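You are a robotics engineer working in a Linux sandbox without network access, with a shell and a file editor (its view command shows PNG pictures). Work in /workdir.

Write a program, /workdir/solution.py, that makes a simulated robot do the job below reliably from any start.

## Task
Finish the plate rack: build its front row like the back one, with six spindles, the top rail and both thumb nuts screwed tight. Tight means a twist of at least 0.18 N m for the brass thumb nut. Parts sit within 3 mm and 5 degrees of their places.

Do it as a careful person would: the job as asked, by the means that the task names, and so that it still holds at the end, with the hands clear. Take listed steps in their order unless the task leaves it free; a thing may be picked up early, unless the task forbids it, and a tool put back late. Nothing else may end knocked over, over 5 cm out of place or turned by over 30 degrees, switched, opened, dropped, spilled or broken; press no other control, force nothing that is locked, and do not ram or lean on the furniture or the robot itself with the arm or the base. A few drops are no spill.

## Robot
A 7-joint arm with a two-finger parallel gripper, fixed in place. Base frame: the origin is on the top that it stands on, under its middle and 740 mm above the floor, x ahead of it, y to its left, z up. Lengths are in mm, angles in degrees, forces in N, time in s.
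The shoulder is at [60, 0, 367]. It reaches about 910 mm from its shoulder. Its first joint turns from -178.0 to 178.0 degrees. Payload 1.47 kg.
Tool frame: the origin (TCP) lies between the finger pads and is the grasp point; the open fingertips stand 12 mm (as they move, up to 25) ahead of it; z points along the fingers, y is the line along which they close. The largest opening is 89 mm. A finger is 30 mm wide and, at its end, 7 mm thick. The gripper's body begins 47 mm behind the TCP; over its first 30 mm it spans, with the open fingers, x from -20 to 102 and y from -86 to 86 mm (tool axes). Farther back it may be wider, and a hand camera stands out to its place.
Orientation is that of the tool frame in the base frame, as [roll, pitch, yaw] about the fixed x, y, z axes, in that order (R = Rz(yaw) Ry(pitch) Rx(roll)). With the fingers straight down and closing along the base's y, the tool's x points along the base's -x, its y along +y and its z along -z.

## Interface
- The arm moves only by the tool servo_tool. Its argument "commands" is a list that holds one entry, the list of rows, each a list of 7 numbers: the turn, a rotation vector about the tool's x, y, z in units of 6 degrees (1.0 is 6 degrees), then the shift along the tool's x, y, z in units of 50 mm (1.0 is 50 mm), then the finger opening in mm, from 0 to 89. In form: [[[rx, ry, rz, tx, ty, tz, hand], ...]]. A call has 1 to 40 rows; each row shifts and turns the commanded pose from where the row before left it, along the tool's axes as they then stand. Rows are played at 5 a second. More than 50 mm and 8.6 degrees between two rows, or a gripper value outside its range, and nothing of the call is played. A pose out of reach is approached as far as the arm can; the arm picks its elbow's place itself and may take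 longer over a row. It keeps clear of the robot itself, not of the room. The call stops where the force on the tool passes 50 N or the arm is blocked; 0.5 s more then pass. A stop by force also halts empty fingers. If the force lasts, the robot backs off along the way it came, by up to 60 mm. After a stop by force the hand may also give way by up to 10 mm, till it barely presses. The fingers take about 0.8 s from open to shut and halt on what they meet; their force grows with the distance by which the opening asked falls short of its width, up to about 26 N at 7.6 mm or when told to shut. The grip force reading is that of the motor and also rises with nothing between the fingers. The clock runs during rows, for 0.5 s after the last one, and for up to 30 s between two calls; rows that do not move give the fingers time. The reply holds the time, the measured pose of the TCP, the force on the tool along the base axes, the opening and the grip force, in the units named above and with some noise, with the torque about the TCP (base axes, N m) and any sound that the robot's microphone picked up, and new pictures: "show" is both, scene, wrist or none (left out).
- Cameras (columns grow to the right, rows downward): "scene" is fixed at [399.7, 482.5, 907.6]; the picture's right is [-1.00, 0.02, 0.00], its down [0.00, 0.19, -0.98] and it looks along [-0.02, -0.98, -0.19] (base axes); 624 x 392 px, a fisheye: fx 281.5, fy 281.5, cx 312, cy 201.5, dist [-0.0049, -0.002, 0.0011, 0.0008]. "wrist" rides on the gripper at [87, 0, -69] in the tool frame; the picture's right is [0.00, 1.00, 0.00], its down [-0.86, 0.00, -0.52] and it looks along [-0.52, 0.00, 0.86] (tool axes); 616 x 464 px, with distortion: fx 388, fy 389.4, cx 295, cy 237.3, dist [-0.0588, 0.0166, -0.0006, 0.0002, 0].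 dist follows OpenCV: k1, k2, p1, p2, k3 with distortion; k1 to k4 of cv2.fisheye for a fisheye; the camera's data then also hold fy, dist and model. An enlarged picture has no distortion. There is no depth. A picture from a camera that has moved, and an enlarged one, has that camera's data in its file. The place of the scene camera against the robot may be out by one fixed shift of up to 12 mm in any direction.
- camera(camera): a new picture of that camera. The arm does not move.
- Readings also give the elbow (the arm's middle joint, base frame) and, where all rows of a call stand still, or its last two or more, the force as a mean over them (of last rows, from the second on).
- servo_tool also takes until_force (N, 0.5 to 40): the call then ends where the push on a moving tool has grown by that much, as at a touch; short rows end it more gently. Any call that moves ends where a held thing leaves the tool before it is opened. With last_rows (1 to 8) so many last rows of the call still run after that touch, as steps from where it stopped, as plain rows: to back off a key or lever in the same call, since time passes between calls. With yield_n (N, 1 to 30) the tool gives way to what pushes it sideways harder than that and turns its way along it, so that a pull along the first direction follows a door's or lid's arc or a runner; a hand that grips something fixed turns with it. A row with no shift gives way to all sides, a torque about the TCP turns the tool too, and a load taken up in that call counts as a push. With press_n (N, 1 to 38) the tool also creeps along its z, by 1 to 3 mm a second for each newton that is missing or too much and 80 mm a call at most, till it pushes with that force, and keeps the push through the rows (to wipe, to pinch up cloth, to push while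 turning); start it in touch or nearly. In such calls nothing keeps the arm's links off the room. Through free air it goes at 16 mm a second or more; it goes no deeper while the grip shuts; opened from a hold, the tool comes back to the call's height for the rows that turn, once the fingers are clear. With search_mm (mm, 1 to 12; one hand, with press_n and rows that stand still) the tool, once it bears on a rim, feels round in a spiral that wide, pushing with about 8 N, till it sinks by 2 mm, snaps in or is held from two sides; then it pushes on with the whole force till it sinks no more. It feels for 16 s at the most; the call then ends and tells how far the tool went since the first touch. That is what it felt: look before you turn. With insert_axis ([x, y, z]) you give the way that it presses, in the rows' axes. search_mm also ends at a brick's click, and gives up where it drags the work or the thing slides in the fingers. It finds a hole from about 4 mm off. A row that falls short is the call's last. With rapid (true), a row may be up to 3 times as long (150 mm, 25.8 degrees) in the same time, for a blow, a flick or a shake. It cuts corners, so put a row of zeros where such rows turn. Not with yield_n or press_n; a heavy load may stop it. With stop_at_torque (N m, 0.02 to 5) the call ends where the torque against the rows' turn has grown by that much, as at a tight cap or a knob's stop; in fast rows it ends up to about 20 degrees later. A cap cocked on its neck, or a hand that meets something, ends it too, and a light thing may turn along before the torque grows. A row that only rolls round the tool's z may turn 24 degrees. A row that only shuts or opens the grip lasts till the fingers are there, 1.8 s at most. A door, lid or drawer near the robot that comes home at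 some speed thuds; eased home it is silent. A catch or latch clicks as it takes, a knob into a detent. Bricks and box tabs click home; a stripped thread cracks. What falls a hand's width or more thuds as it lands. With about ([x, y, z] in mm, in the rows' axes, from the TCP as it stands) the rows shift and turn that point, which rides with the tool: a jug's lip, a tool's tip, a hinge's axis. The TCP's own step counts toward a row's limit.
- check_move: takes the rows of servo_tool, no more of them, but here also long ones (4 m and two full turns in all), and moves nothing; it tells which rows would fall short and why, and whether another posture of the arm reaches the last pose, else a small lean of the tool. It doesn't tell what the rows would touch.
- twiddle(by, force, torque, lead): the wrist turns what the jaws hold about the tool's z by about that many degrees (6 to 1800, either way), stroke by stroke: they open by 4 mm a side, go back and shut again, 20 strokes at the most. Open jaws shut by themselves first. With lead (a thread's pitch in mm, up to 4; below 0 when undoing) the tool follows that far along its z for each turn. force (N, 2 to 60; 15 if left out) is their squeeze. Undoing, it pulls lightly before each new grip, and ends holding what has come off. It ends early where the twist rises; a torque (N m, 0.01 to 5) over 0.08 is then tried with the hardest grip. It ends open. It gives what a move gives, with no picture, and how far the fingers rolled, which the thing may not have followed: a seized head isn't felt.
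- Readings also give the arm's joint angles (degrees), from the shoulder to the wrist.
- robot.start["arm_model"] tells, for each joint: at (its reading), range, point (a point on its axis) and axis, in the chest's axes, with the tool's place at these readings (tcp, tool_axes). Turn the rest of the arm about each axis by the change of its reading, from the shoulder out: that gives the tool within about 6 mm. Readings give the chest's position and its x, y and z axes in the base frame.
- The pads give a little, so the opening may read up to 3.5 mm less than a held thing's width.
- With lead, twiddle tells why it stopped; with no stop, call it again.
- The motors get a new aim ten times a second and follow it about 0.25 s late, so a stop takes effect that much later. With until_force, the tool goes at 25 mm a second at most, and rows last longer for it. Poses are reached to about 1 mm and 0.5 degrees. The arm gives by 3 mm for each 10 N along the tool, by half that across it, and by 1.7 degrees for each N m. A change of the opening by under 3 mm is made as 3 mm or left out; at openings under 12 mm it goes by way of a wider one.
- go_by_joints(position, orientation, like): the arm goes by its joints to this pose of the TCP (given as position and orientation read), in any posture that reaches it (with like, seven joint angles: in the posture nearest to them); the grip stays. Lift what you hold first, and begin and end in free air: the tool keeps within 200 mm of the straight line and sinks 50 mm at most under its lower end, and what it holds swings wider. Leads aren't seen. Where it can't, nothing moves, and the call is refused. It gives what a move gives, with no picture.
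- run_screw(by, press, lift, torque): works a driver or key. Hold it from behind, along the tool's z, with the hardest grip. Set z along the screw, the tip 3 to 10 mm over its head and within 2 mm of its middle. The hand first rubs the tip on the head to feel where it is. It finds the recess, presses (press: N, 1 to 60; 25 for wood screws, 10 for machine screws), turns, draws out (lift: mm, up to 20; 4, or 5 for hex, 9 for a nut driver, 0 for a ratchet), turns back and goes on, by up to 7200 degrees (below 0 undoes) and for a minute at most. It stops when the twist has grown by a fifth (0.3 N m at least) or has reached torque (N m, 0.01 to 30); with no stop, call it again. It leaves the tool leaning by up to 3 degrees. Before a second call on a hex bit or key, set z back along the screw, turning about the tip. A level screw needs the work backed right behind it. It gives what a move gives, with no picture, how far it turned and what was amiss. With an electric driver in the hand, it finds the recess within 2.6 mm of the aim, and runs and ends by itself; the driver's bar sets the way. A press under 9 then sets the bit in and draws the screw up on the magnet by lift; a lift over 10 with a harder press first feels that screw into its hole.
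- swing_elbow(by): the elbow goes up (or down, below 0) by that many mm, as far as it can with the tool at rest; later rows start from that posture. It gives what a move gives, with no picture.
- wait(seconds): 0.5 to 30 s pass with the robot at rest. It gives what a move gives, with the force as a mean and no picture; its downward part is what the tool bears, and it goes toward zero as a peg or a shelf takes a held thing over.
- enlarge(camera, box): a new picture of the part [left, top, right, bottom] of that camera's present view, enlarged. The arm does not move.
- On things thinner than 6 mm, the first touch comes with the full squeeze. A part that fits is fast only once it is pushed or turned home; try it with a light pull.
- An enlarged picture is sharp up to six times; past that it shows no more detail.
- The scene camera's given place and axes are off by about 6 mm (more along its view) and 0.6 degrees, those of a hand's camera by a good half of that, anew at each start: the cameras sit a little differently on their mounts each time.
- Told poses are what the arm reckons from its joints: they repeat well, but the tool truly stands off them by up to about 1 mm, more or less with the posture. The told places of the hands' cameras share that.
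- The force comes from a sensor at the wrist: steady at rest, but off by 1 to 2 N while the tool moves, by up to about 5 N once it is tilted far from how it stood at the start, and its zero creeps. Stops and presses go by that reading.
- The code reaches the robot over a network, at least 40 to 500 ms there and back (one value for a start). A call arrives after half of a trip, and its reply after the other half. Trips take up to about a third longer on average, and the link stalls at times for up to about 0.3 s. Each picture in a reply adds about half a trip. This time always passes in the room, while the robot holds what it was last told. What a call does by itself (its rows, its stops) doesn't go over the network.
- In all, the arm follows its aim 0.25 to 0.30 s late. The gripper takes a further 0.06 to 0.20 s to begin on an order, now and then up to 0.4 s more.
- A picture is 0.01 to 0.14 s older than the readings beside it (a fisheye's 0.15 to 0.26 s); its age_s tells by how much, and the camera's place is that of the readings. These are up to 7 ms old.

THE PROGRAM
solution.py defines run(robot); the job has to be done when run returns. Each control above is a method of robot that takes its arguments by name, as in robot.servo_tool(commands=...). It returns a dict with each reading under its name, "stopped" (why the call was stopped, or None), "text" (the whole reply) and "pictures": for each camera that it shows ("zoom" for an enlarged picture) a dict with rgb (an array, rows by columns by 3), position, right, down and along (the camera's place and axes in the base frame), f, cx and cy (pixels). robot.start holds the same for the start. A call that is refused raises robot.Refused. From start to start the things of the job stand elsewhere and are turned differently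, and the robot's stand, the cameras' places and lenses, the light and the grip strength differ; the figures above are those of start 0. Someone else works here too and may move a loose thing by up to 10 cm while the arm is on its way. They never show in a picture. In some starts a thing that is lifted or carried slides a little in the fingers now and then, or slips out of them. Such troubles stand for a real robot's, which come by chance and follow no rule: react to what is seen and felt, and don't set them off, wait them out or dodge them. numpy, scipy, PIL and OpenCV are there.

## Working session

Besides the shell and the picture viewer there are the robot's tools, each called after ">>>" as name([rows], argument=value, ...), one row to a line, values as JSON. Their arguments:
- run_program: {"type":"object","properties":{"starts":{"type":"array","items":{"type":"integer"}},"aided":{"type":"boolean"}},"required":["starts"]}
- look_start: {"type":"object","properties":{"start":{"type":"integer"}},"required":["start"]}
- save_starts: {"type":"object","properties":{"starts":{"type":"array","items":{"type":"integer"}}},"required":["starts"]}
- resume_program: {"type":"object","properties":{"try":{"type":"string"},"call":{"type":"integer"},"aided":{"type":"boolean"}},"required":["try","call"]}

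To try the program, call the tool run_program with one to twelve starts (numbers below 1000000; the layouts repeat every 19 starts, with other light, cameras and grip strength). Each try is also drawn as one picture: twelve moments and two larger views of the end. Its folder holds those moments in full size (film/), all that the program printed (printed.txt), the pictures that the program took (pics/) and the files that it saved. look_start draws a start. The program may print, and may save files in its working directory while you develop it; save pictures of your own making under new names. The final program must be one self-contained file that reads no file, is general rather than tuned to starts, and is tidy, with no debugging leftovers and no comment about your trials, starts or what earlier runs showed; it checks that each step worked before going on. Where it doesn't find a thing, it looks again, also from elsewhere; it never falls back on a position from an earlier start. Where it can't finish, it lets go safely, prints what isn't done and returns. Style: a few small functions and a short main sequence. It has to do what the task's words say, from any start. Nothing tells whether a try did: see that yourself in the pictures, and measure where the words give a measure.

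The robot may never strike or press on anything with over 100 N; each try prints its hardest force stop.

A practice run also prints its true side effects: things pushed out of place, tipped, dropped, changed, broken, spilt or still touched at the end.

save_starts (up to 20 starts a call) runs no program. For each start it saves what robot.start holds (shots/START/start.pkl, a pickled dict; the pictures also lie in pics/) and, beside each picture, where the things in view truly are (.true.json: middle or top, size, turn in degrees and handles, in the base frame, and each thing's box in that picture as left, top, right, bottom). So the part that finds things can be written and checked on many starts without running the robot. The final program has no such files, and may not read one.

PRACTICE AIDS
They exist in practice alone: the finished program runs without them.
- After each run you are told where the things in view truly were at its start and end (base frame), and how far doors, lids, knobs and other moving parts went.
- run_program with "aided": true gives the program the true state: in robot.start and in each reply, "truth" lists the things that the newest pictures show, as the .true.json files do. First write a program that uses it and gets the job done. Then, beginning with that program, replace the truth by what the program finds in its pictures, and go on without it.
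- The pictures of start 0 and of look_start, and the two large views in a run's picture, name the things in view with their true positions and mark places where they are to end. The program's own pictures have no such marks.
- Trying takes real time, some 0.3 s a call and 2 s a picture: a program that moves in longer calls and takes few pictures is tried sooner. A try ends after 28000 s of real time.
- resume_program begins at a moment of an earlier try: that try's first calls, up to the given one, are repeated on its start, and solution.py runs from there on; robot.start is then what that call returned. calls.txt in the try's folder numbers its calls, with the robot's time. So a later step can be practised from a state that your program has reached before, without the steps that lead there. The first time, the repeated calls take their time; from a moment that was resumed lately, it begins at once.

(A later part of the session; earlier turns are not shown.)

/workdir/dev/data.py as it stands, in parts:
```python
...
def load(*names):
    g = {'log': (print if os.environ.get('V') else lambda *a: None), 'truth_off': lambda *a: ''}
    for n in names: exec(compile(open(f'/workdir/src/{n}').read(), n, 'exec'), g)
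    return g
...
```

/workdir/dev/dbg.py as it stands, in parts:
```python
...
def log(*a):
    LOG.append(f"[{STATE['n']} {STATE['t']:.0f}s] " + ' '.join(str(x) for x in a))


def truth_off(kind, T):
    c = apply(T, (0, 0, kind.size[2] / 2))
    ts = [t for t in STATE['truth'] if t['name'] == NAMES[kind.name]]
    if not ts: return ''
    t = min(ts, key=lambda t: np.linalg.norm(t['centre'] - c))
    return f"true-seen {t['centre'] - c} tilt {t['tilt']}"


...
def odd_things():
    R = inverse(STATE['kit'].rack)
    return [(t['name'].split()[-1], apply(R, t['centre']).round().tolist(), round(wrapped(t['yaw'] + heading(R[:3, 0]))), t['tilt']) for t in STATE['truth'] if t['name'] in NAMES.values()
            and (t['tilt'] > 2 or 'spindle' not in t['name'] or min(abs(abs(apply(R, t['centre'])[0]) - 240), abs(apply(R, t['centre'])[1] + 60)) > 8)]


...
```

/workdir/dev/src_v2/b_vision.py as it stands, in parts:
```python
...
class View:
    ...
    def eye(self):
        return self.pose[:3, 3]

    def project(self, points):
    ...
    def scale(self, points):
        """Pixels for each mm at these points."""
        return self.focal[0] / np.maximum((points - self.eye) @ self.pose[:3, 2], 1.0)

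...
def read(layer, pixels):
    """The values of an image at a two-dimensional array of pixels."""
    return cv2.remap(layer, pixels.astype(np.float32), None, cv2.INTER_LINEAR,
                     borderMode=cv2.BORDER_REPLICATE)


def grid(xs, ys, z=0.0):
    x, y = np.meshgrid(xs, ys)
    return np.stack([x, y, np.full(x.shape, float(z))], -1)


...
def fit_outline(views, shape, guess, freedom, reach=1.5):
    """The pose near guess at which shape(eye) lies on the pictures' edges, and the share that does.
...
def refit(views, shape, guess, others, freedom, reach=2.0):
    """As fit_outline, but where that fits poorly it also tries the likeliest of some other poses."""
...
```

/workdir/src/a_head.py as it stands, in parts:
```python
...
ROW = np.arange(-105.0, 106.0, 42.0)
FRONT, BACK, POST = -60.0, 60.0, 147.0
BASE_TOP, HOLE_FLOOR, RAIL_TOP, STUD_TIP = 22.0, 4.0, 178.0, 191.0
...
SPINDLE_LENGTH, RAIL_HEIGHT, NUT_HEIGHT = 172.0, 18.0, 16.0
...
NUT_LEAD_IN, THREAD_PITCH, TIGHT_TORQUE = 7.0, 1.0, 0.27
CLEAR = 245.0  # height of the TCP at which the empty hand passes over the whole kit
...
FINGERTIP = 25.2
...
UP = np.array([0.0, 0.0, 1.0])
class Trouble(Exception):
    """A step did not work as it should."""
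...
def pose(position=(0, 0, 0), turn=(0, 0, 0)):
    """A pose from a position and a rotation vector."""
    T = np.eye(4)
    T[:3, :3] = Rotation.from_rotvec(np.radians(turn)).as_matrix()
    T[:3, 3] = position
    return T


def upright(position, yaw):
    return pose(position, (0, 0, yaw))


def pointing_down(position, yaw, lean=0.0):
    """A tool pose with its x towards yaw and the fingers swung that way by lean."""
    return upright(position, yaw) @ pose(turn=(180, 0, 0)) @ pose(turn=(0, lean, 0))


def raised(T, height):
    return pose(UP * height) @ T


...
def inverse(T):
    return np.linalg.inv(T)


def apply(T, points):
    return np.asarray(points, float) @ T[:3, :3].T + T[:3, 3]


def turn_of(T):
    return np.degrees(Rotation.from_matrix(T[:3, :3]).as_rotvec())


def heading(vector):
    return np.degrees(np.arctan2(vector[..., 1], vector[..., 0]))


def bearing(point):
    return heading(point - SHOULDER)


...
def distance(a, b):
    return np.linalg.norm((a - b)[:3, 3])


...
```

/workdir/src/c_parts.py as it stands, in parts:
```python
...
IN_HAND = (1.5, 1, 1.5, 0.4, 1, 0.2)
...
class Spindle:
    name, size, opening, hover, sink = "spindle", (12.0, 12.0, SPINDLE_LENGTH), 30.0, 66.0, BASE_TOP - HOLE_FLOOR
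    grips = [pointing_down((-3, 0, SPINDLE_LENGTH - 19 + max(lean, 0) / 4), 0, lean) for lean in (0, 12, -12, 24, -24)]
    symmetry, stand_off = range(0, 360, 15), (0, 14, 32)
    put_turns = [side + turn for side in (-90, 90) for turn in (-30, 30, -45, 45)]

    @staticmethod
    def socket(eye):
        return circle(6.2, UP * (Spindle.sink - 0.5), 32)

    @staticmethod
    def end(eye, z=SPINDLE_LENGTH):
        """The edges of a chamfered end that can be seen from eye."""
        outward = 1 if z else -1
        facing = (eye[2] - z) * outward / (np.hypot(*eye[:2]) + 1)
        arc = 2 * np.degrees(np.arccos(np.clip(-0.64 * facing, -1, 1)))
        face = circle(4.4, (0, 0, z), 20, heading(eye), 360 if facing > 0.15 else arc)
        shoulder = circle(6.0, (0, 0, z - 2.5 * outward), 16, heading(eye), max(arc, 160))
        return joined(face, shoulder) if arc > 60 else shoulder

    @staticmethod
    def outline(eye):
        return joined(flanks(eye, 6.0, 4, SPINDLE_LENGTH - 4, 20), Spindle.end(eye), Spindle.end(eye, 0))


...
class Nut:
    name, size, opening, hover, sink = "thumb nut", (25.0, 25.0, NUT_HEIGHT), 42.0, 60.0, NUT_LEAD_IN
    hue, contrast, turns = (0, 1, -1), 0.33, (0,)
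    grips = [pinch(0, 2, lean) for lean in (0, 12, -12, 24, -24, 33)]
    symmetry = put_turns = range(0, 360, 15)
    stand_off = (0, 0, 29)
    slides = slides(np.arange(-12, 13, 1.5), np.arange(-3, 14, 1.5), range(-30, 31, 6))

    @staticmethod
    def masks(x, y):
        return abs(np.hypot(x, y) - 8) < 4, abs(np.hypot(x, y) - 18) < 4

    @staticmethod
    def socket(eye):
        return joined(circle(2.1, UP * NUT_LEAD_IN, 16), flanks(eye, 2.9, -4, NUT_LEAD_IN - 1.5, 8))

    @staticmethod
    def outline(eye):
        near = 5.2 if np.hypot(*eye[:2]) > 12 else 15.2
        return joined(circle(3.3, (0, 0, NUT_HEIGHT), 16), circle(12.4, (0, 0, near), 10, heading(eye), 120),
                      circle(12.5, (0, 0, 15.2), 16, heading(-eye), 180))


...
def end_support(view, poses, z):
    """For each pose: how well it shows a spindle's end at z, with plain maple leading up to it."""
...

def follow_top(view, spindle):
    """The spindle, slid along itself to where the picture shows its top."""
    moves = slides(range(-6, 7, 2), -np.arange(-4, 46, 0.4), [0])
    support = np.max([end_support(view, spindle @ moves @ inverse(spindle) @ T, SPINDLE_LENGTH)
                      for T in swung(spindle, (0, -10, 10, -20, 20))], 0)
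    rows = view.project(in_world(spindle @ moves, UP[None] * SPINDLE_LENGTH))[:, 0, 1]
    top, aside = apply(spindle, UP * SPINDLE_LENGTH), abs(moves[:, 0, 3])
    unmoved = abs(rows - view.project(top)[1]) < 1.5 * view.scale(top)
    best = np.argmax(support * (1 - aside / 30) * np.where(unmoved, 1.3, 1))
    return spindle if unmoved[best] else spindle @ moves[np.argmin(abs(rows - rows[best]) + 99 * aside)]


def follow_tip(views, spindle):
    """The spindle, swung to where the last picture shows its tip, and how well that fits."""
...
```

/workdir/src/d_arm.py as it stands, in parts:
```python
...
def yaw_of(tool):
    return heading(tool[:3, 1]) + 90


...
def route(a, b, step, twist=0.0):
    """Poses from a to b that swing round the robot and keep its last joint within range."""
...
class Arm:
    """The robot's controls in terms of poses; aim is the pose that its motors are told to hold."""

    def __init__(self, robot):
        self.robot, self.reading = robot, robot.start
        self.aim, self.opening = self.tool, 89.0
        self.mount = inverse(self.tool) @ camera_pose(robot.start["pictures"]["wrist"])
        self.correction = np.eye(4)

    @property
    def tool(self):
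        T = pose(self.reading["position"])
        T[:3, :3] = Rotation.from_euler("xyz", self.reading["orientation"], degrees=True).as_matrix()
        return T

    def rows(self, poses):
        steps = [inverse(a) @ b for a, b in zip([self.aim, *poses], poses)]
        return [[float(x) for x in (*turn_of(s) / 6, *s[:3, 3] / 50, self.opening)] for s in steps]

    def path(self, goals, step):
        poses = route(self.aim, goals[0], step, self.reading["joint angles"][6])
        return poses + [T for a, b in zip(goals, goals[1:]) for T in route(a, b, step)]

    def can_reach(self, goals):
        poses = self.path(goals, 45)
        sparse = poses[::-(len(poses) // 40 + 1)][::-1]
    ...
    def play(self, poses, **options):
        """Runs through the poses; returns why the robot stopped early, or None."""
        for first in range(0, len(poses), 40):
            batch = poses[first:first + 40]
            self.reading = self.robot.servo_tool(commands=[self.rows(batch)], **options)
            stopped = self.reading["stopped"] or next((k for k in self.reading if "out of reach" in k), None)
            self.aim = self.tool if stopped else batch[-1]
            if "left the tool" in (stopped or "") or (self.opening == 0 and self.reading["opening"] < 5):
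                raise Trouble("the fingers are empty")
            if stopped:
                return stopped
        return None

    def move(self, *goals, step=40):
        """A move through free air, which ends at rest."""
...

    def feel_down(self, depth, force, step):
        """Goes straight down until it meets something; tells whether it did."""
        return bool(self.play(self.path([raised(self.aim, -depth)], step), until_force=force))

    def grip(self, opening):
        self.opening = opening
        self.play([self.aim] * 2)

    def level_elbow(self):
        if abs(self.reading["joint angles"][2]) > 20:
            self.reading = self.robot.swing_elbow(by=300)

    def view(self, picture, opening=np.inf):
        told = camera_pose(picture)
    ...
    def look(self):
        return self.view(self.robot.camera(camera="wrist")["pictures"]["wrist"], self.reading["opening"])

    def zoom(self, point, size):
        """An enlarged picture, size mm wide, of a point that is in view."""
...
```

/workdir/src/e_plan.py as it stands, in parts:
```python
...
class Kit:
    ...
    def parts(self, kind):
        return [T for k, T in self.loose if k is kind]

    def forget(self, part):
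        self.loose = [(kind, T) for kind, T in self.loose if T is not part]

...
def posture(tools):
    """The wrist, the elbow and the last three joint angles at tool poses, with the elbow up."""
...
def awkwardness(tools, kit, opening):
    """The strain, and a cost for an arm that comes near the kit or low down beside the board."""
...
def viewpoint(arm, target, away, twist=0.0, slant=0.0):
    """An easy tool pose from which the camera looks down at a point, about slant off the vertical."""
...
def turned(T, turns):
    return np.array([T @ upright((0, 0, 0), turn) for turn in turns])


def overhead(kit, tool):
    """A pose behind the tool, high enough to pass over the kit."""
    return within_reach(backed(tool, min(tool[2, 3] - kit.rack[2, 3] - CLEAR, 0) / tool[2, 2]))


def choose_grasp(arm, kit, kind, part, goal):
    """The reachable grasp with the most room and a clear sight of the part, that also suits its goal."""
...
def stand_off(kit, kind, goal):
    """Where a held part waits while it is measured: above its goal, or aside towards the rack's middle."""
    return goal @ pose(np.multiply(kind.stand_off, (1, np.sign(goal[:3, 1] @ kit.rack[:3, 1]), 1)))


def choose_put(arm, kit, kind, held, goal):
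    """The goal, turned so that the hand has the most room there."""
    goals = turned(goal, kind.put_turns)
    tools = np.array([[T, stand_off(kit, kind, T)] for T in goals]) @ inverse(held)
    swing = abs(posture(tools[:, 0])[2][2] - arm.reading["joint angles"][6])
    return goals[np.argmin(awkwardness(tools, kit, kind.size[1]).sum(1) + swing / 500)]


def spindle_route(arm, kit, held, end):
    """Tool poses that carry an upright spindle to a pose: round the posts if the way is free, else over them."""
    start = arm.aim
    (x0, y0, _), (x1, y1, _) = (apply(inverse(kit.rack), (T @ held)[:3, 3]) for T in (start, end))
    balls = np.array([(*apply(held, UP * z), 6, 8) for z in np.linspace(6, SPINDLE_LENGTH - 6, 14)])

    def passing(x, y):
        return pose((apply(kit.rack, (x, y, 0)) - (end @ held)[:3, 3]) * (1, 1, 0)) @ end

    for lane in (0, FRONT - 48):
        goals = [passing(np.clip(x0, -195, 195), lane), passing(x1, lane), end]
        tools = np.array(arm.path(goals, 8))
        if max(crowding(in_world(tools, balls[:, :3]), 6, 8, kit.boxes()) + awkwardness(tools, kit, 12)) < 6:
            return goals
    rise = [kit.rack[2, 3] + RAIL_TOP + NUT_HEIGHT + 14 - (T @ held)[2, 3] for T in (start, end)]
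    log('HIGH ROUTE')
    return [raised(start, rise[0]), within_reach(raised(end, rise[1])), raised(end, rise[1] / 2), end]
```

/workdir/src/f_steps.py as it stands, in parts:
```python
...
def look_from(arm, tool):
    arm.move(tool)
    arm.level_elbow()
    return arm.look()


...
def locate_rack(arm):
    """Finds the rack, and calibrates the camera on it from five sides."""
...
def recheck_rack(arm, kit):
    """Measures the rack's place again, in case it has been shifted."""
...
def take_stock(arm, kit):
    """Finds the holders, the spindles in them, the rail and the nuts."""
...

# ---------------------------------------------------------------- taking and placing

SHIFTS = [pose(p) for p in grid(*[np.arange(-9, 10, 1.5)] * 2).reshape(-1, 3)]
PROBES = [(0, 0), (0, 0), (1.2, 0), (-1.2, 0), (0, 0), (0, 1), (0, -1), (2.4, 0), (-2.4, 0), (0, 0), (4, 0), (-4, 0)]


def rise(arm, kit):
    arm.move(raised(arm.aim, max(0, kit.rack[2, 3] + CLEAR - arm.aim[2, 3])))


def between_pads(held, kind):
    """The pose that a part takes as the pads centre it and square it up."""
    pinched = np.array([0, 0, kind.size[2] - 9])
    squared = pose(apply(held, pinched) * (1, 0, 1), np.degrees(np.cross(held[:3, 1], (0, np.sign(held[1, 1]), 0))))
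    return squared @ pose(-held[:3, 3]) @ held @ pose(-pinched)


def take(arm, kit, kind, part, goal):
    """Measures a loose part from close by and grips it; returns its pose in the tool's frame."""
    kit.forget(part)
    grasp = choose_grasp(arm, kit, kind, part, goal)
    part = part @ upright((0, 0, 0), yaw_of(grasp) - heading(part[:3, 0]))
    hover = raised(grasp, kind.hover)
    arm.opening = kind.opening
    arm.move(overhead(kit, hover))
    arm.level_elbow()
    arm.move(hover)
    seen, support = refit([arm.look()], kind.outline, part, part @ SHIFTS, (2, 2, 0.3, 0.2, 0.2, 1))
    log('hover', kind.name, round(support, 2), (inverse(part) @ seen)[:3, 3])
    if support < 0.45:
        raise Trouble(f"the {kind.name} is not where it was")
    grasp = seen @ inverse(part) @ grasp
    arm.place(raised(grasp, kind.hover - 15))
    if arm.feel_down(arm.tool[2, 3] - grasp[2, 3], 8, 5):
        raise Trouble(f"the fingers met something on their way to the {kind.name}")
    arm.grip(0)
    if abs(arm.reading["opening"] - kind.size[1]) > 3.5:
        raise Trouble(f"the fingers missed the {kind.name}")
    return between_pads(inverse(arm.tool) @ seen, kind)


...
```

```bash
cd /workdir && rm -rf dev/src_v3 && cp -r src dev/src_v3 && python - <<'E'
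import re
def sub(f,a,b):
    s=open(f).read(); assert s.count(a)==1,(f,a,s.count(a)); open(f,'w').write(s.replace(a,b))
c='src/c_parts.py'
sub(c,'''    grips = [pointing_down((-3, 0, SPINDLE_LENGTH - 19 + max(lean, 0) / 4), 0, lean) for lean in (0, 12, -12, 24, -24)]
''','''    grips = [pointing_down(UP * SPINDLE_LENGTH, 0, lean) @ pose((max(lean, 0) / 4 - 4, 0, 16))
             for lean in (0, 12, -12, 24, -24)]
''')
sub(c,"stand_off = (0, 0, 29)","stand_off = (-13, 0, 29)")
sub(c,'''def follow_top(view, spindle):''','''def top_pattern(view, spindle):
    """The edges round a held spindle's top, to tell by whether it has moved since another picture."""
    top, patch = apply(spindle, UP * SPINDLE_LENGTH), grid(np.arange(-4, 4, 0.25), np.arange(-9, 5, 0.25))
    light = read(view.light, view.project(top) + view.scale(top) * patch[..., :2])
    slope = ndimage.gaussian_filter(light, (1.5, 2), order=(1, 0), mode="nearest").ravel()
    return np.sqrt(abs(slope - np.median(slope)))


def follow_top(view, spindle):''')
d='src/d_arm.py'
sub(d,'''    """The robot's controls in terms of poses; aim is the pose that its motors are told to hold."""
''','''    """The robot's controls in terms of poses; aim is the pose that its motors are told to hold.

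    Of a part in the fingers, load is the kind, held the pose in the tool's frame, taken the same
    as it was at first, origin where it came from, and pattern what a spindle's top last looked like."""
''')
sub(d,'''        self.correction = np.eye(4)
''','''        self.correction = np.eye(4)
        self.load = self.held = self.taken = self.origin = self.pattern = None
''')
sub(d,'''    def rows(self, poses):''','''    @property
    def part(self):
        return self.tool @ self.held

    def bringing(self, part):
        """The tool pose that brings the held part to a pose."""
        return part @ inverse(self.held)

    def rows(self, poses):''')
sub(d,'''                raise Trouble("the fingers are empty")''','''                self.load = None
                raise Trouble("the fingers are empty")''')
sub(d,'''    def feel_down(''','''    def lift(self, z):
        """Takes the held part straight to a height."""
        self.move(raised(self.aim, z - (self.aim @ self.held)[2, 3]), step=12)

    def feel_down(''')
sub(d,'''        self.play([self.aim] * 2)

''','''        self.play([self.aim] * 2)

    def release(self):
        opening, self.load = self.load.size[1] + 14, None
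        self.grip(opening)

''')
s=open('src/f_steps.py').read()
i=s.index('# ---------------------------------------------------------------- taking and placing')
open('src/f_steps.py','w').write(s[:i])
open('src/g_handling.py','w').write('''# ---------------------------------------------------------------- taking and placing

SHIFTS = [pose(p) for p in grid(*[np.arange(-9, 10, 1.5)] * 2).reshape(-1, 3)]
PROBES = [(0, 0), (0, 0), (1.2, 0), (-1.2, 0), (0, 0), (0, 1), (0, -1), (2.4, 0), (-2.4, 0), (0, 0), (4, 0), (-4, 0)]


def rise(arm, kit):
    arm.move(raised(arm.aim, max(0, kit.rack[2, 3] + CLEAR - arm.aim[2, 3])))


def between_pads(held, kind):
    """The pose that a part takes as the pads centre it and square it up."""
    pinched = np.array([0, 0, kind.size[2] - 9])
    squared = pose(apply(held, pinched) * (1, 0, 1), np.degrees(np.cross(held[:3, 1], (0, np.sign(held[1, 1]), 0))))
    return squared @ pose(-held[:3, 3]) @ held @ pose(-pinched)


def take(arm, kit, kind, part, goal):
    """Measures a loose part from close by and grips it."""
    kit.forget(part)
    grasp = choose_grasp(arm, kit, kind, part, goal)
    part = part @ upright((0, 0, 0), yaw_of(grasp) - heading(part[:3, 0]))
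    hover = raised(grasp, kind.hover)
    arm.opening = kind.opening
    arm.move(overhead(kit, hover))
    arm.level_elbow()
    arm.move(hover)
    seen, support = refit([arm.look()], kind.outline, part, part @ SHIFTS, (2, 2, 0.3, 0.2, 0.2, 1))
    log('hover', kind.name, round(support, 2), (inverse(part) @ seen)[:3, 3])
    if support < 0.45:
        raise Trouble(f"the {kind.name} is not where it was")
    grasp = seen @ inverse(part) @ grasp
    arm.place(raised(grasp, kind.hover - 15))
    if arm.feel_down(arm.tool[2, 3] - grasp[2, 3], 8, 5):
        raise Trouble(f"the fingers met something on their way to the {kind.name}")
    arm.grip(0)
    if abs(arm.reading["opening"] - kind.size[1]) > 3.5:
        raise Trouble(f"the fingers missed the {kind.name}")
    arm.load, arm.origin = kind, seen
    arm.held = arm.taken = between_pads(inverse(arm.tool) @ seen, kind)


def see_gap(arm):
    return arm.zoom(apply(arm.tool, (3, 0, 0)), 75)


def watch_spindle(arm, doubtful=False):
    """A view of the finger gap; the held spindle is measured anew if it seems to have slid."""
    gap, before = see_gap(arm), arm.part
    likeness = np.corrcoef(top_pattern(gap, before), arm.pattern)[0, 1]
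    guesses = [follow_top(gap, before) if doubtful or likeness < 0.55 else before]
    if likeness < 0.55: log('changed', round(likeness, 2))
    if doubtful or guesses[0] is not before:
        guesses += [arm.tool @ arm.taken, follow_top(gap, arm.tool @ arm.taken)]
        views = [gap, arm.zoom(apply(arm.tool, UP * 115), 180)]
        seen, share = max((follow_tip(views, guess) for guess in guesses), key=lambda fit: fit[1])
        log('SLID', (inverse(before) @ guesses[0])[:3, 3], round(share, 2), (inverse(before) @ seen)[:3, 3], truth_off(Spindle, seen))
        arm.held = inverse(arm.tool) @ (seen if share > 0.6 else guesses[0])
    arm.pattern = top_pattern(gap, arm.part)
    return gap


def measure_spindle(arm, doubtful):
    gap = watch_spindle(arm, doubtful)
    views = [gap, arm.zoom(arm.part[:3, 3], 70)]
    seen, share = fit_outline(views, Spindle.outline, arm.part, IN_HAND, 2.0)
    log('held spindle', round(share, 2), end_support(views[1], seen[None], 0), (inverse(arm.part) @ seen)[:3, 3], truth_off(Spindle, seen))
    if share > 0.6 and end_support(views[1], seen[None], 0) > 0.12:
        arm.held, arm.pattern = inverse(arm.tool) @ seen, top_pattern(gap, seen)
    elif not doubtful:
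        measure_spindle(arm, True)


def measure_held(arm, doubtful):
    """Measures the part in the fingers. Its height there is taken as known unless it has slid."""
    kind, guess = arm.load, arm.part
    if kind is Spindle:
        return measure_spindle(arm, doubtful)
    views = [arm.zoom(apply(guess, UP * 10), 75) if kind is Nut else arm.look()]
    seen, share = refit(views, kind.outline, guess, arm.tool @ kind.slides @ arm.held, IN_HAND)
    if distance(seen, guess) < 3:
        seen, share = fit_outline(views, kind.outline, guess, np.multiply(IN_HAND, (1, 1, 0.02, 1, 1, 1)))
    log('held', kind.name, round(share, 2), (inverse(guess) @ seen)[:3, 3], turn_of(inverse(guess) @ seen), truth_off(kind, seen))
    if share > 0.45:
        arm.held = inverse(arm.tool) @ seen


def measure_socket(arm, goal):
    """The goal, moved to where the camera shows its hole or stud."""
    if arm.load is Rail:
        return goal
    view = arm.zoom(apply(goal, UP * arm.load.sink), 50)
    seen, share = refit([view], arm.load.socket, goal, goal @ SHIFTS, (3, 3, 0.01, 0.01, 0.01, 0.01))
    log('socket', round(share, 2), (inverse(goal) @ seen)[:3, 3])
    return seen if share > 0.6 else goal


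def lower_into(arm, goal, sink):
    """Lowers the held part straight onto its goal; tells whether it went all the way."""
    arm.place(arm.bringing(raised(goal, sink + 4)), arm.held[:3, 3])
    short = sink + 4
    for force in (5, 12):
        met = arm.feel_down(short + 6, force, 1.3)
        short = arm.part[2, 3] - goal[2, 3]
        log('lowered', arm.load.name, met, round(short, 1), arm.reading['ft_force'])
        if not 3 < short < sink - 1:
            break
    return met and abs(short) < 3.5


def seat(arm, kit, goal):
    """Brings the held part into its place from a pose nearby and lets go; tries round it if it meets a rim."""
    kind = arm.load
    for attempt, probe in enumerate(PROBES):
        before = arm.held
        measure_held(arm, attempt % 3 == 1)
        if distance(before, arm.held) < 5:
            goal = measure_socket(arm, goal)
            if lower_into(arm, goal @ pose((*probe, 0)), kind.sink):
                return arm.release()
        waiting = stand_off(kit, kind, goal)
        arm.lift(waiting[2, 3])
        arm.move(arm.bringing(waiting), step=12)
    raise Trouble(f"the {kind.name} does not go into its place")


def carry_spindle(arm, kit, place):
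    """Carries a spindle to its hole, watching it on the way; returns its goal there."""
    arm.pattern = top_pattern(see_gap(arm), arm.part)
    for _ in range(8):
        goal = choose_put(arm, kit, place)
        waiting = stand_off(kit, Spindle, goal)
        arm.lift(waiting[2, 3])
        way, held = arm.path(spindle_route(arm, kit, arm.bringing(waiting)), 12), arm.held
        while way:
            watch_spindle(arm)
            if distance(held, arm.held) > 5:
                break
            count = 1 + sum(distance(T @ held, arm.aim @ held) < 35 for T in way[:12])
            arm.move(*way[:count], step=15)
            way = way[count:]
        else:
            return goal
    raise Trouble("the spindle keeps sliding")


''')
open('src/i_job.py','w').write('''# ---------------------------------------------------------------- the job

def nearest_loose(kit, kind, goal):
    if not kit.parts(kind):
        raise Trouble(f"no loose {kind.name} is known")
    return min(kit.parts(kind), key=lambda T: distance(T, goal))


def fit_spindle(arm, kit, x):
    place = pose((x, FRONT, HOLE_FLOOR))
    take(arm, kit, Spindle, nearest_loose(kit, Spindle, kit.rack @ pose((np.sign(x) * 500, -10, 0))), kit.rack @ place)
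    seat(arm, kit, carry_spindle(arm, kit, kit.rack @ place))
    kit.fitted.append((Spindle, place))
    rise(arm, kit)


def put_on_top(arm, kit, kind, goal):
    """Takes the rail or a nut up and over the rack and seats it."""
    take(arm, kit, kind, nearest_loose(kit, kind, goal), goal)
    goal = choose_put(arm, kit, goal)
    arm.lift(arm.part[2, 3] + kind.hover)
    arm.move(overhead(kit, arm.aim), arm.bringing(stand_off(kit, kind, goal)), step=25)
    seat(arm, kit, goal)


def fit_rail(arm, kit):
    recheck_rack(arm, kit)
    place = pose((0, FRONT, RAIL_TOP - RAIL_HEIGHT))
    put_on_top(arm, kit, Rail, kit.rack @ place)
    kit.fitted.append((Rail, place))
    rise(arm, kit)


def screw_down(arm, kit, x):
    tools = turned(pointing_down(apply(kit.rack, (x, FRONT, STUD_TIP - NUT_LEAD_IN + 4 + FINGERTIP + 4)), 0), Nut.symmetry)
    tool = tools[np.argmin(awkwardness(tools, kit, Nut.opening) + (posture(tools)[2][2] / 60) ** 2)]
    arm.move(raised(arm.aim, 30), raised(tool, 26))
    arm.place(raised(tool, -4))
    for _ in range(8):
        arm.reading = arm.robot.twiddle(by=1800, lead=THREAD_PITCH, torque=TIGHT_TORQUE)
        arm.aim = arm.tool
        if arm.reading["stopped"]:
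            break
    rise(arm, kit)


def fit_nut(arm, kit, x):
    recheck_rack(arm, kit)
    put_on_top(arm, kit, Nut, kit.rack @ pose((x, FRONT, STUD_TIP - NUT_LEAD_IN)))
    screw_down(arm, kit, x)
    place = pose((x, FRONT, RAIL_TOP))
    kit.fitted.append((Nut, place))


def run(robot):
    arm = Arm(robot)
    kit = locate_rack(arm)
    take_stock(arm, kit)
    for x in ROW[[2, 1, 0, 3, 4, 5]]:
        fit_spindle(arm, kit, x)
    fit_rail(arm, kit)
    for x in (-POST, POST):
        fit_nut(arm, kit, x)
    recheck_rack(arm, kit)
''')
e='src/e_plan.py'
sub(e,'''def choose_put(arm, kit, kind, held, goal):
    """The goal, turned so that the hand has the most room there."""
    goals = turned(goal, kind.put_turns)
    tools = np.array([[T, stand_off(kit, kind, T)] for T in goals]) @ inverse(held)
''','''def choose_put(arm, kit, goal):
    """The held part's goal, turned so that the hand has the most room there."""
    kind, goals = arm.load, turned(goal, arm.load.put_turns)
    tools = arm.bringing(np.array([[T, stand_off(kit, kind, T)] for T in goals]))
''')
sub(e,'def spindle_route(arm, kit, held, end):','def spindle_route(arm, kit, end):')
sub(e,'    start = arm.aim\n','    start, held = arm.aim, arm.held\n')
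E
cat > dev/exp_drop.py <<'E'


def wide_survey(arm, centre):
    around = upright(centre, bearing(centre))
    return [look_from(arm, viewpoint(arm, apply(around, (x, y, 0)), 400, 0, s)) for x, y, s in ((-60, -90, 0), (90, -90, 0), (90, 90, 0), (-60, 90, 0), (0, 0, -15), (0, 0, 20))]


def slip(arm, kit, way, rng, wide):
    k = int(len(way) * rng.uniform() ** 1.5)
    if k: arm.play(way[:k])
    here = arm.tool[:3, 3]
    arm.opening = wide
    arm.play(way[k:k + 4] + [way[min(k + 3, len(way) - 1)]] * 2)
    arm.load = None
    arm.opening = 89
    arm.play([arm.aim] * 8)
    rise(arm, kit)
    wide_survey(arm, np.append(here[:2], kit.rack[2, 3] + 30))
    log('DROP at', apply(inverse(kit.rack), here).round(), odd_things())


def run(robot):
    arm = Arm(robot)
    rng = np.random.default_rng(int(abs(robot.start['pictures']['wrist']['f'] * 1e4)))
    kit = locate_rack(arm)
    take_stock(arm, kit)
    drops = rng.integers(0, 3), rng.integers(3, 6)
    for i, x in enumerate(ROW[[2, 1, 0, 3, 4, 5]]):
        if i in drops:
            place = kit.rack @ pose((x, FRONT, HOLE_FLOOR))
            take(arm, kit, Spindle, nearest_loose(kit, Spindle, kit.rack @ pose((np.sign(x) * 500, -10, 0))), place)
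            waiting = stand_off(kit, Spindle, choose_put(arm, kit, place))
            arm.lift(waiting[2, 3])
            slip(arm, kit, arm.path(spindle_route(arm, kit, arm.bringing(waiting)), 12), rng, 16)
        elif i < max(drops):
            try: fit_spindle(arm, kit, x)
            except Trouble as t:
                log('T', t); arm.opening = 40; arm.play([arm.aim] * 5); rise(arm, kit)
    for kind, goal in ((Nut, (-POST, FRONT, 184)), (Nut, (POST, FRONT, 184)), (Rail, (0, FRONT, 160))):
        try:
            goal = kit.rack @ pose(goal)
            take(arm, kit, kind, nearest_loose(kit, kind, goal), goal)
            goal = choose_put(arm, kit, goal)
            up = raised(arm.aim, kind.hover)
            slip(arm, kit, arm.path([up], 12) + route(up, overhead(kit, up), 25) + route(overhead(kit, up), arm.bringing(stand_off(kit, kind, goal)), 25), rng, kind.size[1] + 5)
        except Trouble as t:
            log('T', t); arm.opening = 60; arm.play([arm.aim] * 5); rise(arm, kit)
E
dev/build.sh dev/exp_drop.py
```

```text
1361 solution.py
```

>>> run_program(starts=[0,2,5,8,13,18,23,26], aided=true)

```text
start 0: the program ran to its end; ended at 389 s after 301 calls; force stops 0; side effects: plate nut1 was dropped, not set down; plate nut2 was dropped, not set down; plate rail was dropped, not set down; picture: runs/025_start0/film.png
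truly, at the start (base frame, mm): plate rack middle [574.0, 78.0, 231.0], turned 90.0 degrees; maple spindle middle [648.0, -163.0, 220.0], turned 90.0 degrees; maple spindle middle [578.0, -162.0, 220.0], turned 90.0 degrees; maple spindle middle [508.0, -162.0, 220.0], turned 90.0 degrees; maple spindle middle [650.0, 317.0, 220.0], turned 90.0 degrees; maple spindle middle [580.0, 318.0, 220.0], turned 90.0 degrees; maple spindle middle [510.0, 318.0, 220.0], turned 90.0 degrees; walnut top rail middle [729.0, 77.0, 153.0], turned 90.0 degrees; brass thumb nut middle [723.0, -163.0, 142.0], turned 90.0 degrees; brass thumb nut middle [725.0, 317.0, 142.0], turned 90.0 degrees
truly, at the end (base frame, mm): plate rack middle [574.0, 78.0, 231.0], turned 90.0 degrees; maple spindle middle [634.0, 14.0, 224.0], turned 135.0 degrees; maple spindle middle [634.0, 56.0, 224.0], turned 134.0 degrees; maple spindle middle [552.0, -50.0, 162.0], turned 15.0 degrees; maple spindle middle [634.0, 140.0, 224.0], turned 90.0 degrees; maple spindle middle [634.0, 98.0, 224.0], turned 90.0 degrees; maple spindle middle [579.0, 195.0, 162.0], turned 4.0 degrees; walnut top rail middle [686.0, 77.0, 143.0], turned 90.0 degrees; brass thumb nut middle [673.0, -203.0, 145.0], turned -161.0 degrees; brass thumb nut middle [669.0, 279.0, 142.0], turned 117.0 degrees; plate rack kit board middle [609.0, 78.0, 139.0], turned 90.0 degrees
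end 301 389.1

start 2: the program ran to its end; ended at 331 s after 222 calls; force stops 0; side effects: none; picture: runs/025_start2/film.png
truly, at the start (base frame, mm): plate rack middle [358.0, 155.0, 111.0], turned -92.0 degrees; maple spindle middle [292.0, 398.0, 100.0], turned -92.0 degrees; maple spindle middle [362.0, 395.0, 100.0], turned -92.0 degrees; maple spindle middle [432.0, 393.0, 100.0], turned -92.0 degrees; maple spindle middle [275.0, -82.0, 100.0], turned -92.0 degrees; maple spindle middle [344.0, -84.0, 100.0], turned -92.0 degrees; maple spindle middle [414.0, -87.0, 100.0], turned -92.0 degrees; walnut top rail middle [203.0, 161.0, 33.0], turned -92.0 degrees; brass thumb nut middle [200.0, -79.0, 22.0], turned -92.0 degrees; plate rack kit board middle [323.0, 157.0, 19.0], turned -92.0 degrees
truly, at the end (base frame, mm): plate rack middle [358.0, 155.0, 111.0], turned -92.0 degrees; maple spindle middle [301.0, 221.0, 104.0], turned -105.0 degrees; maple spindle middle [299.0, 178.0, 104.0], turned -106.0 degrees; maple spindle middle [296.0, 95.0, 104.0], turned -49.0 degrees; maple spindle middle [298.0, 137.0, 104.0], turned -48.0 degrees; maple spindle middle [273.0, -45.0, 29.0], turned 106.0 degrees; walnut top rail middle [203.0, 161.0, 33.0], turned -92.0 degrees; brass thumb nut middle [217.0, 401.0, 22.0], turned -92.0 degrees; brass thumb nut middle [200.0, -79.0, 22.0], turned -92.0 degrees; plate rack kit board middle [323.0, 157.0, 19.0], turned -92.0 degrees
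<run_path>.Trouble: the fingers are empty
end 222 330.3

start 5: the program ran to its end; ended at 399 s after 276 calls; force stops 0; side effects: none; picture: runs/025_start5/film.png
truly, at the start (base frame, mm): plate rack middle [401.0, -331.0, 111.0], turned 180.0 degrees; maple spindle middle [641.0, -257.0, 100.0], turned 180.0 degrees; maple spindle middle [641.0, -327.0, 100.0], turned 180.0 degrees; maple spindle middle [641.0, -397.0, 100.0], turned 180.0 degrees; maple spindle middle [161.0, -255.0, 100.0], turned 180.0 degrees; maple spindle middle [161.0, -325.0, 100.0], turned 180.0 degrees; maple spindle middle [161.0, -395.0, 100.0], turned 180.0 degrees; walnut top rail middle [401.0, -176.0, 33.0], turned 180.0 degrees; brass thumb nut middle [641.0, -182.0, 22.0], turned 180.0 degrees; brass thumb nut middle [161.0, -180.0, 22.0], turned 180.0 degrees; plate rack kit board middle [401.0, -296.0, 19.0], turned 180.0 degrees
truly, at the end (base frame, mm): plate rack middle [401.0, -332.0, 111.0], turned 180.0 degrees; maple spindle middle [464.0, -272.0, 104.0], turned 167.0 degrees; maple spindle middle [422.0, -272.0, 104.0], turned 165.0 degrees; maple spindle middle [606.0, -348.0, 100.0], turned 174.0 degrees; maple spindle middle [338.0, -271.0, 104.0], turned -149.0 degrees; maple spindle middle [380.0, -271.0, 104.0], turned -150.0 degrees; maple spindle middle [276.0, -343.0, 42.0], turned -98.0 degrees; walnut top rail middle [410.0, -201.0, 33.0], turned 175.0 degrees; brass thumb nut middle [641.0, -181.0, 22.0], turned -176.0 degrees; brass thumb nut middle [161.0, -181.0, 22.0], turned -174.0 degrees; plate rack kit board middle [401.0, -296.0, 19.0], turned 180.0 degrees
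end 276 398.1

start 8: the program ran to its end; ended at 392 s after 288 calls; force stops 0; side effects: none; picture: runs/025_start8/film.png
truly, at the start (base frame, mm): plate rack middle [350.0, 112.0, 111.0], turned -89.0 degrees; maple spindle middle [272.0, 351.0, 100.0], turned -89.0 degrees; maple spindle middle [342.0, 352.0, 100.0], turned -89.0 degrees; maple spindle middle [412.0, 353.0, 100.0], turned -89.0 degrees; maple spindle middle [279.0, -129.0, 100.0], turned -89.0 degrees; maple spindle middle [349.0, -128.0, 100.0], turned -89.0 degrees; maple spindle middle [419.0, -127.0, 100.0], turned -89.0 degrees; walnut top rail middle [195.0, 109.0, 33.0], turned -89.0 degrees; brass thumb nut middle [182.0, 330.0, 22.0], turned -5.0 degrees; brass thumb nut middle [204.0, -131.0, 22.0], turned -89.0 degrees
truly, at the end (base frame, mm): plate rack middle [350.0, 112.0, 111.0], turned -89.0 degrees; maple spindle middle [289.0, 174.0, 104.0], turned -119.0 degrees; maple spindle middle [290.0, 132.0, 104.0], turned -103.0 degrees; maple spindle middle [359.0, 316.0, 100.0], turned -88.0 degrees; maple spindle middle [291.0, 48.0, 104.0], turned -29.0 degrees; maple spindle middle [291.0, 90.0, 104.0], turned -29.0 degrees; maple spindle middle [360.0, -6.0, 42.0], turned 2.0 degrees; walnut top rail middle [195.0, 109.0, 33.0], turned -89.0 degrees; brass thumb nut middle [233.0, 370.0, 22.0], turned -6.0 degrees; brass thumb nut middle [275.0, -136.0, 46.0], turned -77.0 degrees; plate rack kit board middle [315.0, 111.0, 19.0], turned -89.0 degrees
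end 288 392.2

start 13: the program ran to its end; ended at 372 s after 293 calls; force stops 0; side effects: plate rail was dropped, not set down; plate nut1 was dropped, not set down; plate nut2 was dropped, not set down; picture: runs/025_start13/film.png
truly, at the start (base frame, mm): plate rack middle [589.0, 2.0, 111.0], turned -134.0 degrees; maple spindle middle [701.0, 227.0, 100.0], turned -134.0 degrees; maple spindle middle [751.0, 179.0, 100.0], turned -134.0 degrees; maple spindle middle [802.0, 130.0, 100.0], turned -134.0 degrees; maple spindle middle [369.0, -120.0, 100.0], turned -134.0 degrees; maple spindle middle [419.0, -168.0, 100.0], turned -134.0 degrees; maple spindle middle [470.0, -217.0, 100.0], turned -134.0 degrees; walnut top rail middle [477.0, 109.0, 33.0], turned -134.0 degrees; brass thumb nut middle [629.0, 288.0, 22.0], turned 123.0 degrees; brass thumb nut middle [315.0, -68.0, 22.0], turned -134.0 degrees
truly, at the end (base frame, mm): plate rack middle [589.0, 2.0, 111.0], turned -134.0 degrees; maple spindle middle [589.0, 89.0, 104.0], turned -148.0 degrees; maple spindle middle [560.0, 58.0, 104.0], turned -164.0 degrees; maple spindle middle [683.0, 188.0, 20.0], turned 59.0 degrees; maple spindle middle [502.0, -2.0, 104.0], turned -119.0 degrees; maple spindle middle [531.0, 28.0, 104.0], turned -104.0 degrees; maple spindle middle [511.0, -84.0, 42.0], turned -45.0 degrees; walnut top rail middle [525.0, 90.0, 29.0], turned -136.0 degrees; brass thumb nut middle [645.0, 287.0, 22.0], turned -153.0 degrees; brass thumb nut middle [355.0, -88.0, 25.0], turned 83.0 degrees; plate rack kit board middle [564.0, 26.0, 19.0], turned -134.0 degrees
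end 293 371.9

start 18: the program ran to its end; ended at 422 s after 322 calls; force stops 0; side effects: none; picture: runs/025_start18/film.png
truly, at the start (base frame, mm): plate rack middle [344.0, 158.0, 111.0], turned -89.0 degrees; maple spindle middle [266.0, 398.0, 100.0], turned -89.0 degrees; maple spindle middle [336.0, 398.0, 100.0], turned -89.0 degrees; maple spindle middle [406.0, 399.0, 100.0], turned -89.0 degrees; maple spindle middle [271.0, -82.0, 100.0], turned -89.0 degrees; maple spindle middle [341.0, -82.0, 100.0], turned -89.0 degrees; maple spindle middle [411.0, -81.0, 100.0], turned -89.0 degrees; walnut top rail middle [189.0, 157.0, 33.0], turned -89.0 degrees; brass thumb nut middle [196.0, -83.0, 22.0], turned -89.0 degrees; plate rack kit board middle [309.0, 158.0, 19.0], turned -89.0 degrees
truly, at the end (base frame, mm): 
end 322 421.8

start 23: the program ran to its end; ended at 375 s after 245 calls; force stops 0; side effects: none; picture: runs/025_start23/film.png
truly, at the start (base frame, mm): plate rack middle [583.0, 180.0, 231.0], turned 91.0 degrees; maple spindle middle [661.0, -59.0, 220.0], turned 91.0 degrees; maple spindle middle [591.0, -60.0, 220.0], turned 91.0 degrees; maple spindle middle [521.0, -61.0, 220.0], turned 91.0 degrees; maple spindle middle [655.0, 421.0, 220.0], turned 91.0 degrees; maple spindle middle [585.0, 420.0, 220.0], turned 91.0 degrees; maple spindle middle [515.0, 419.0, 220.0], turned 91.0 degrees; walnut top rail middle [738.0, 182.0, 153.0], turned 91.0 degrees; brass thumb nut middle [736.0, -58.0, 142.0], turned 91.0 degrees; brass thumb nut middle [730.0, 422.0, 142.0], turned 91.0 degrees
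truly, at the end (base frame, mm): plate rack middle [582.0, 180.0, 231.0], turned 91.0 degrees; maple spindle middle [643.0, 117.0, 224.0], turned 120.0 degrees; maple spindle middle [642.0, 159.0, 224.0], turned 121.0 degrees; maple spindle middle [566.0, -34.0, 220.0], turned 126.0 degrees; maple spindle middle [643.0, 245.0, 224.0], turned 87.0 degrees; maple spindle middle [642.0, 201.0, 224.0], turned 76.0 degrees; maple spindle middle [578.0, 295.0, 162.0], turned 0.0 degrees; walnut top rail middle [738.0, 182.0, 153.0], turned 91.0 degrees; brass thumb nut middle [735.0, 423.0, 142.0], turned 94.0 degrees; plate rack kit board middle [618.0, 180.0, 139.0], turned 91.0 degrees
<run_path>.Trouble: the arm was stopped: out of reach, approached as far as the arm can
end 245 374.5

start 26: the program ran to its end; ended at 362 s after 280 calls; force stops 0; side effects: plate rail was dropped, not set down; plate nut2 was dropped, not set down; plate nut1 was dropped, not set down; picture: runs/025_start26/film.png
truly, at the start (base frame, mm): plate rack middle [360.0, 366.0, 111.0], turned -87.0 degrees; maple spindle middle [273.0, 601.0, 100.0], turned -87.0 degrees; maple spindle middle [342.0, 605.0, 100.0], turned -87.0 degrees; maple spindle middle [412.0, 609.0, 100.0], turned -87.0 degrees; maple spindle middle [297.0, 122.0, 100.0], turned -87.0 degrees; maple spindle middle [367.0, 126.0, 100.0], turned -87.0 degrees; maple spindle middle [437.0, 129.0, 100.0], turned -87.0 degrees; walnut top rail middle [205.0, 358.0, 33.0], turned -87.0 degrees; brass thumb nut middle [198.0, 598.0, 22.0], turned -87.0 degrees; brass thumb nut middle [222.0, 118.0, 22.0], turned -87.0 degrees; plate rack kit board middle [325.0, 364.0, 19.0], turned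 -87.0 degrees
truly, at the end (base frame, mm): plate rack middle [360.0, 366.0, 111.0], turned -87.0 degrees; maple spindle middle [297.0, 426.0, 104.0], turned -119.0 degrees; maple spindle middle [299.0, 384.0, 104.0], turned -101.0 degrees; maple spindle middle [314.0, 486.0, 42.0], turned -178.0 degrees; maple spindle middle [303.0, 300.0, 104.0], turned -73.0 degrees; maple spindle middle [301.0, 342.0, 104.0], turned -56.0 degrees; maple spindle middle [379.0, 243.0, 42.0], turned -5.0 degrees; walnut top rail middle [255.0, 378.0, 23.0], turned -86.0 degrees; brass thumb nut middle [196.0, 613.0, 22.0], turned -159.0 degrees; brass thumb nut middle [288.0, 171.0, 22.0], turned 39.0 degrees; plate rack kit board middle [325.0, 364.0, 19.0], turned -87.0 degrees
end 280 361.9
```

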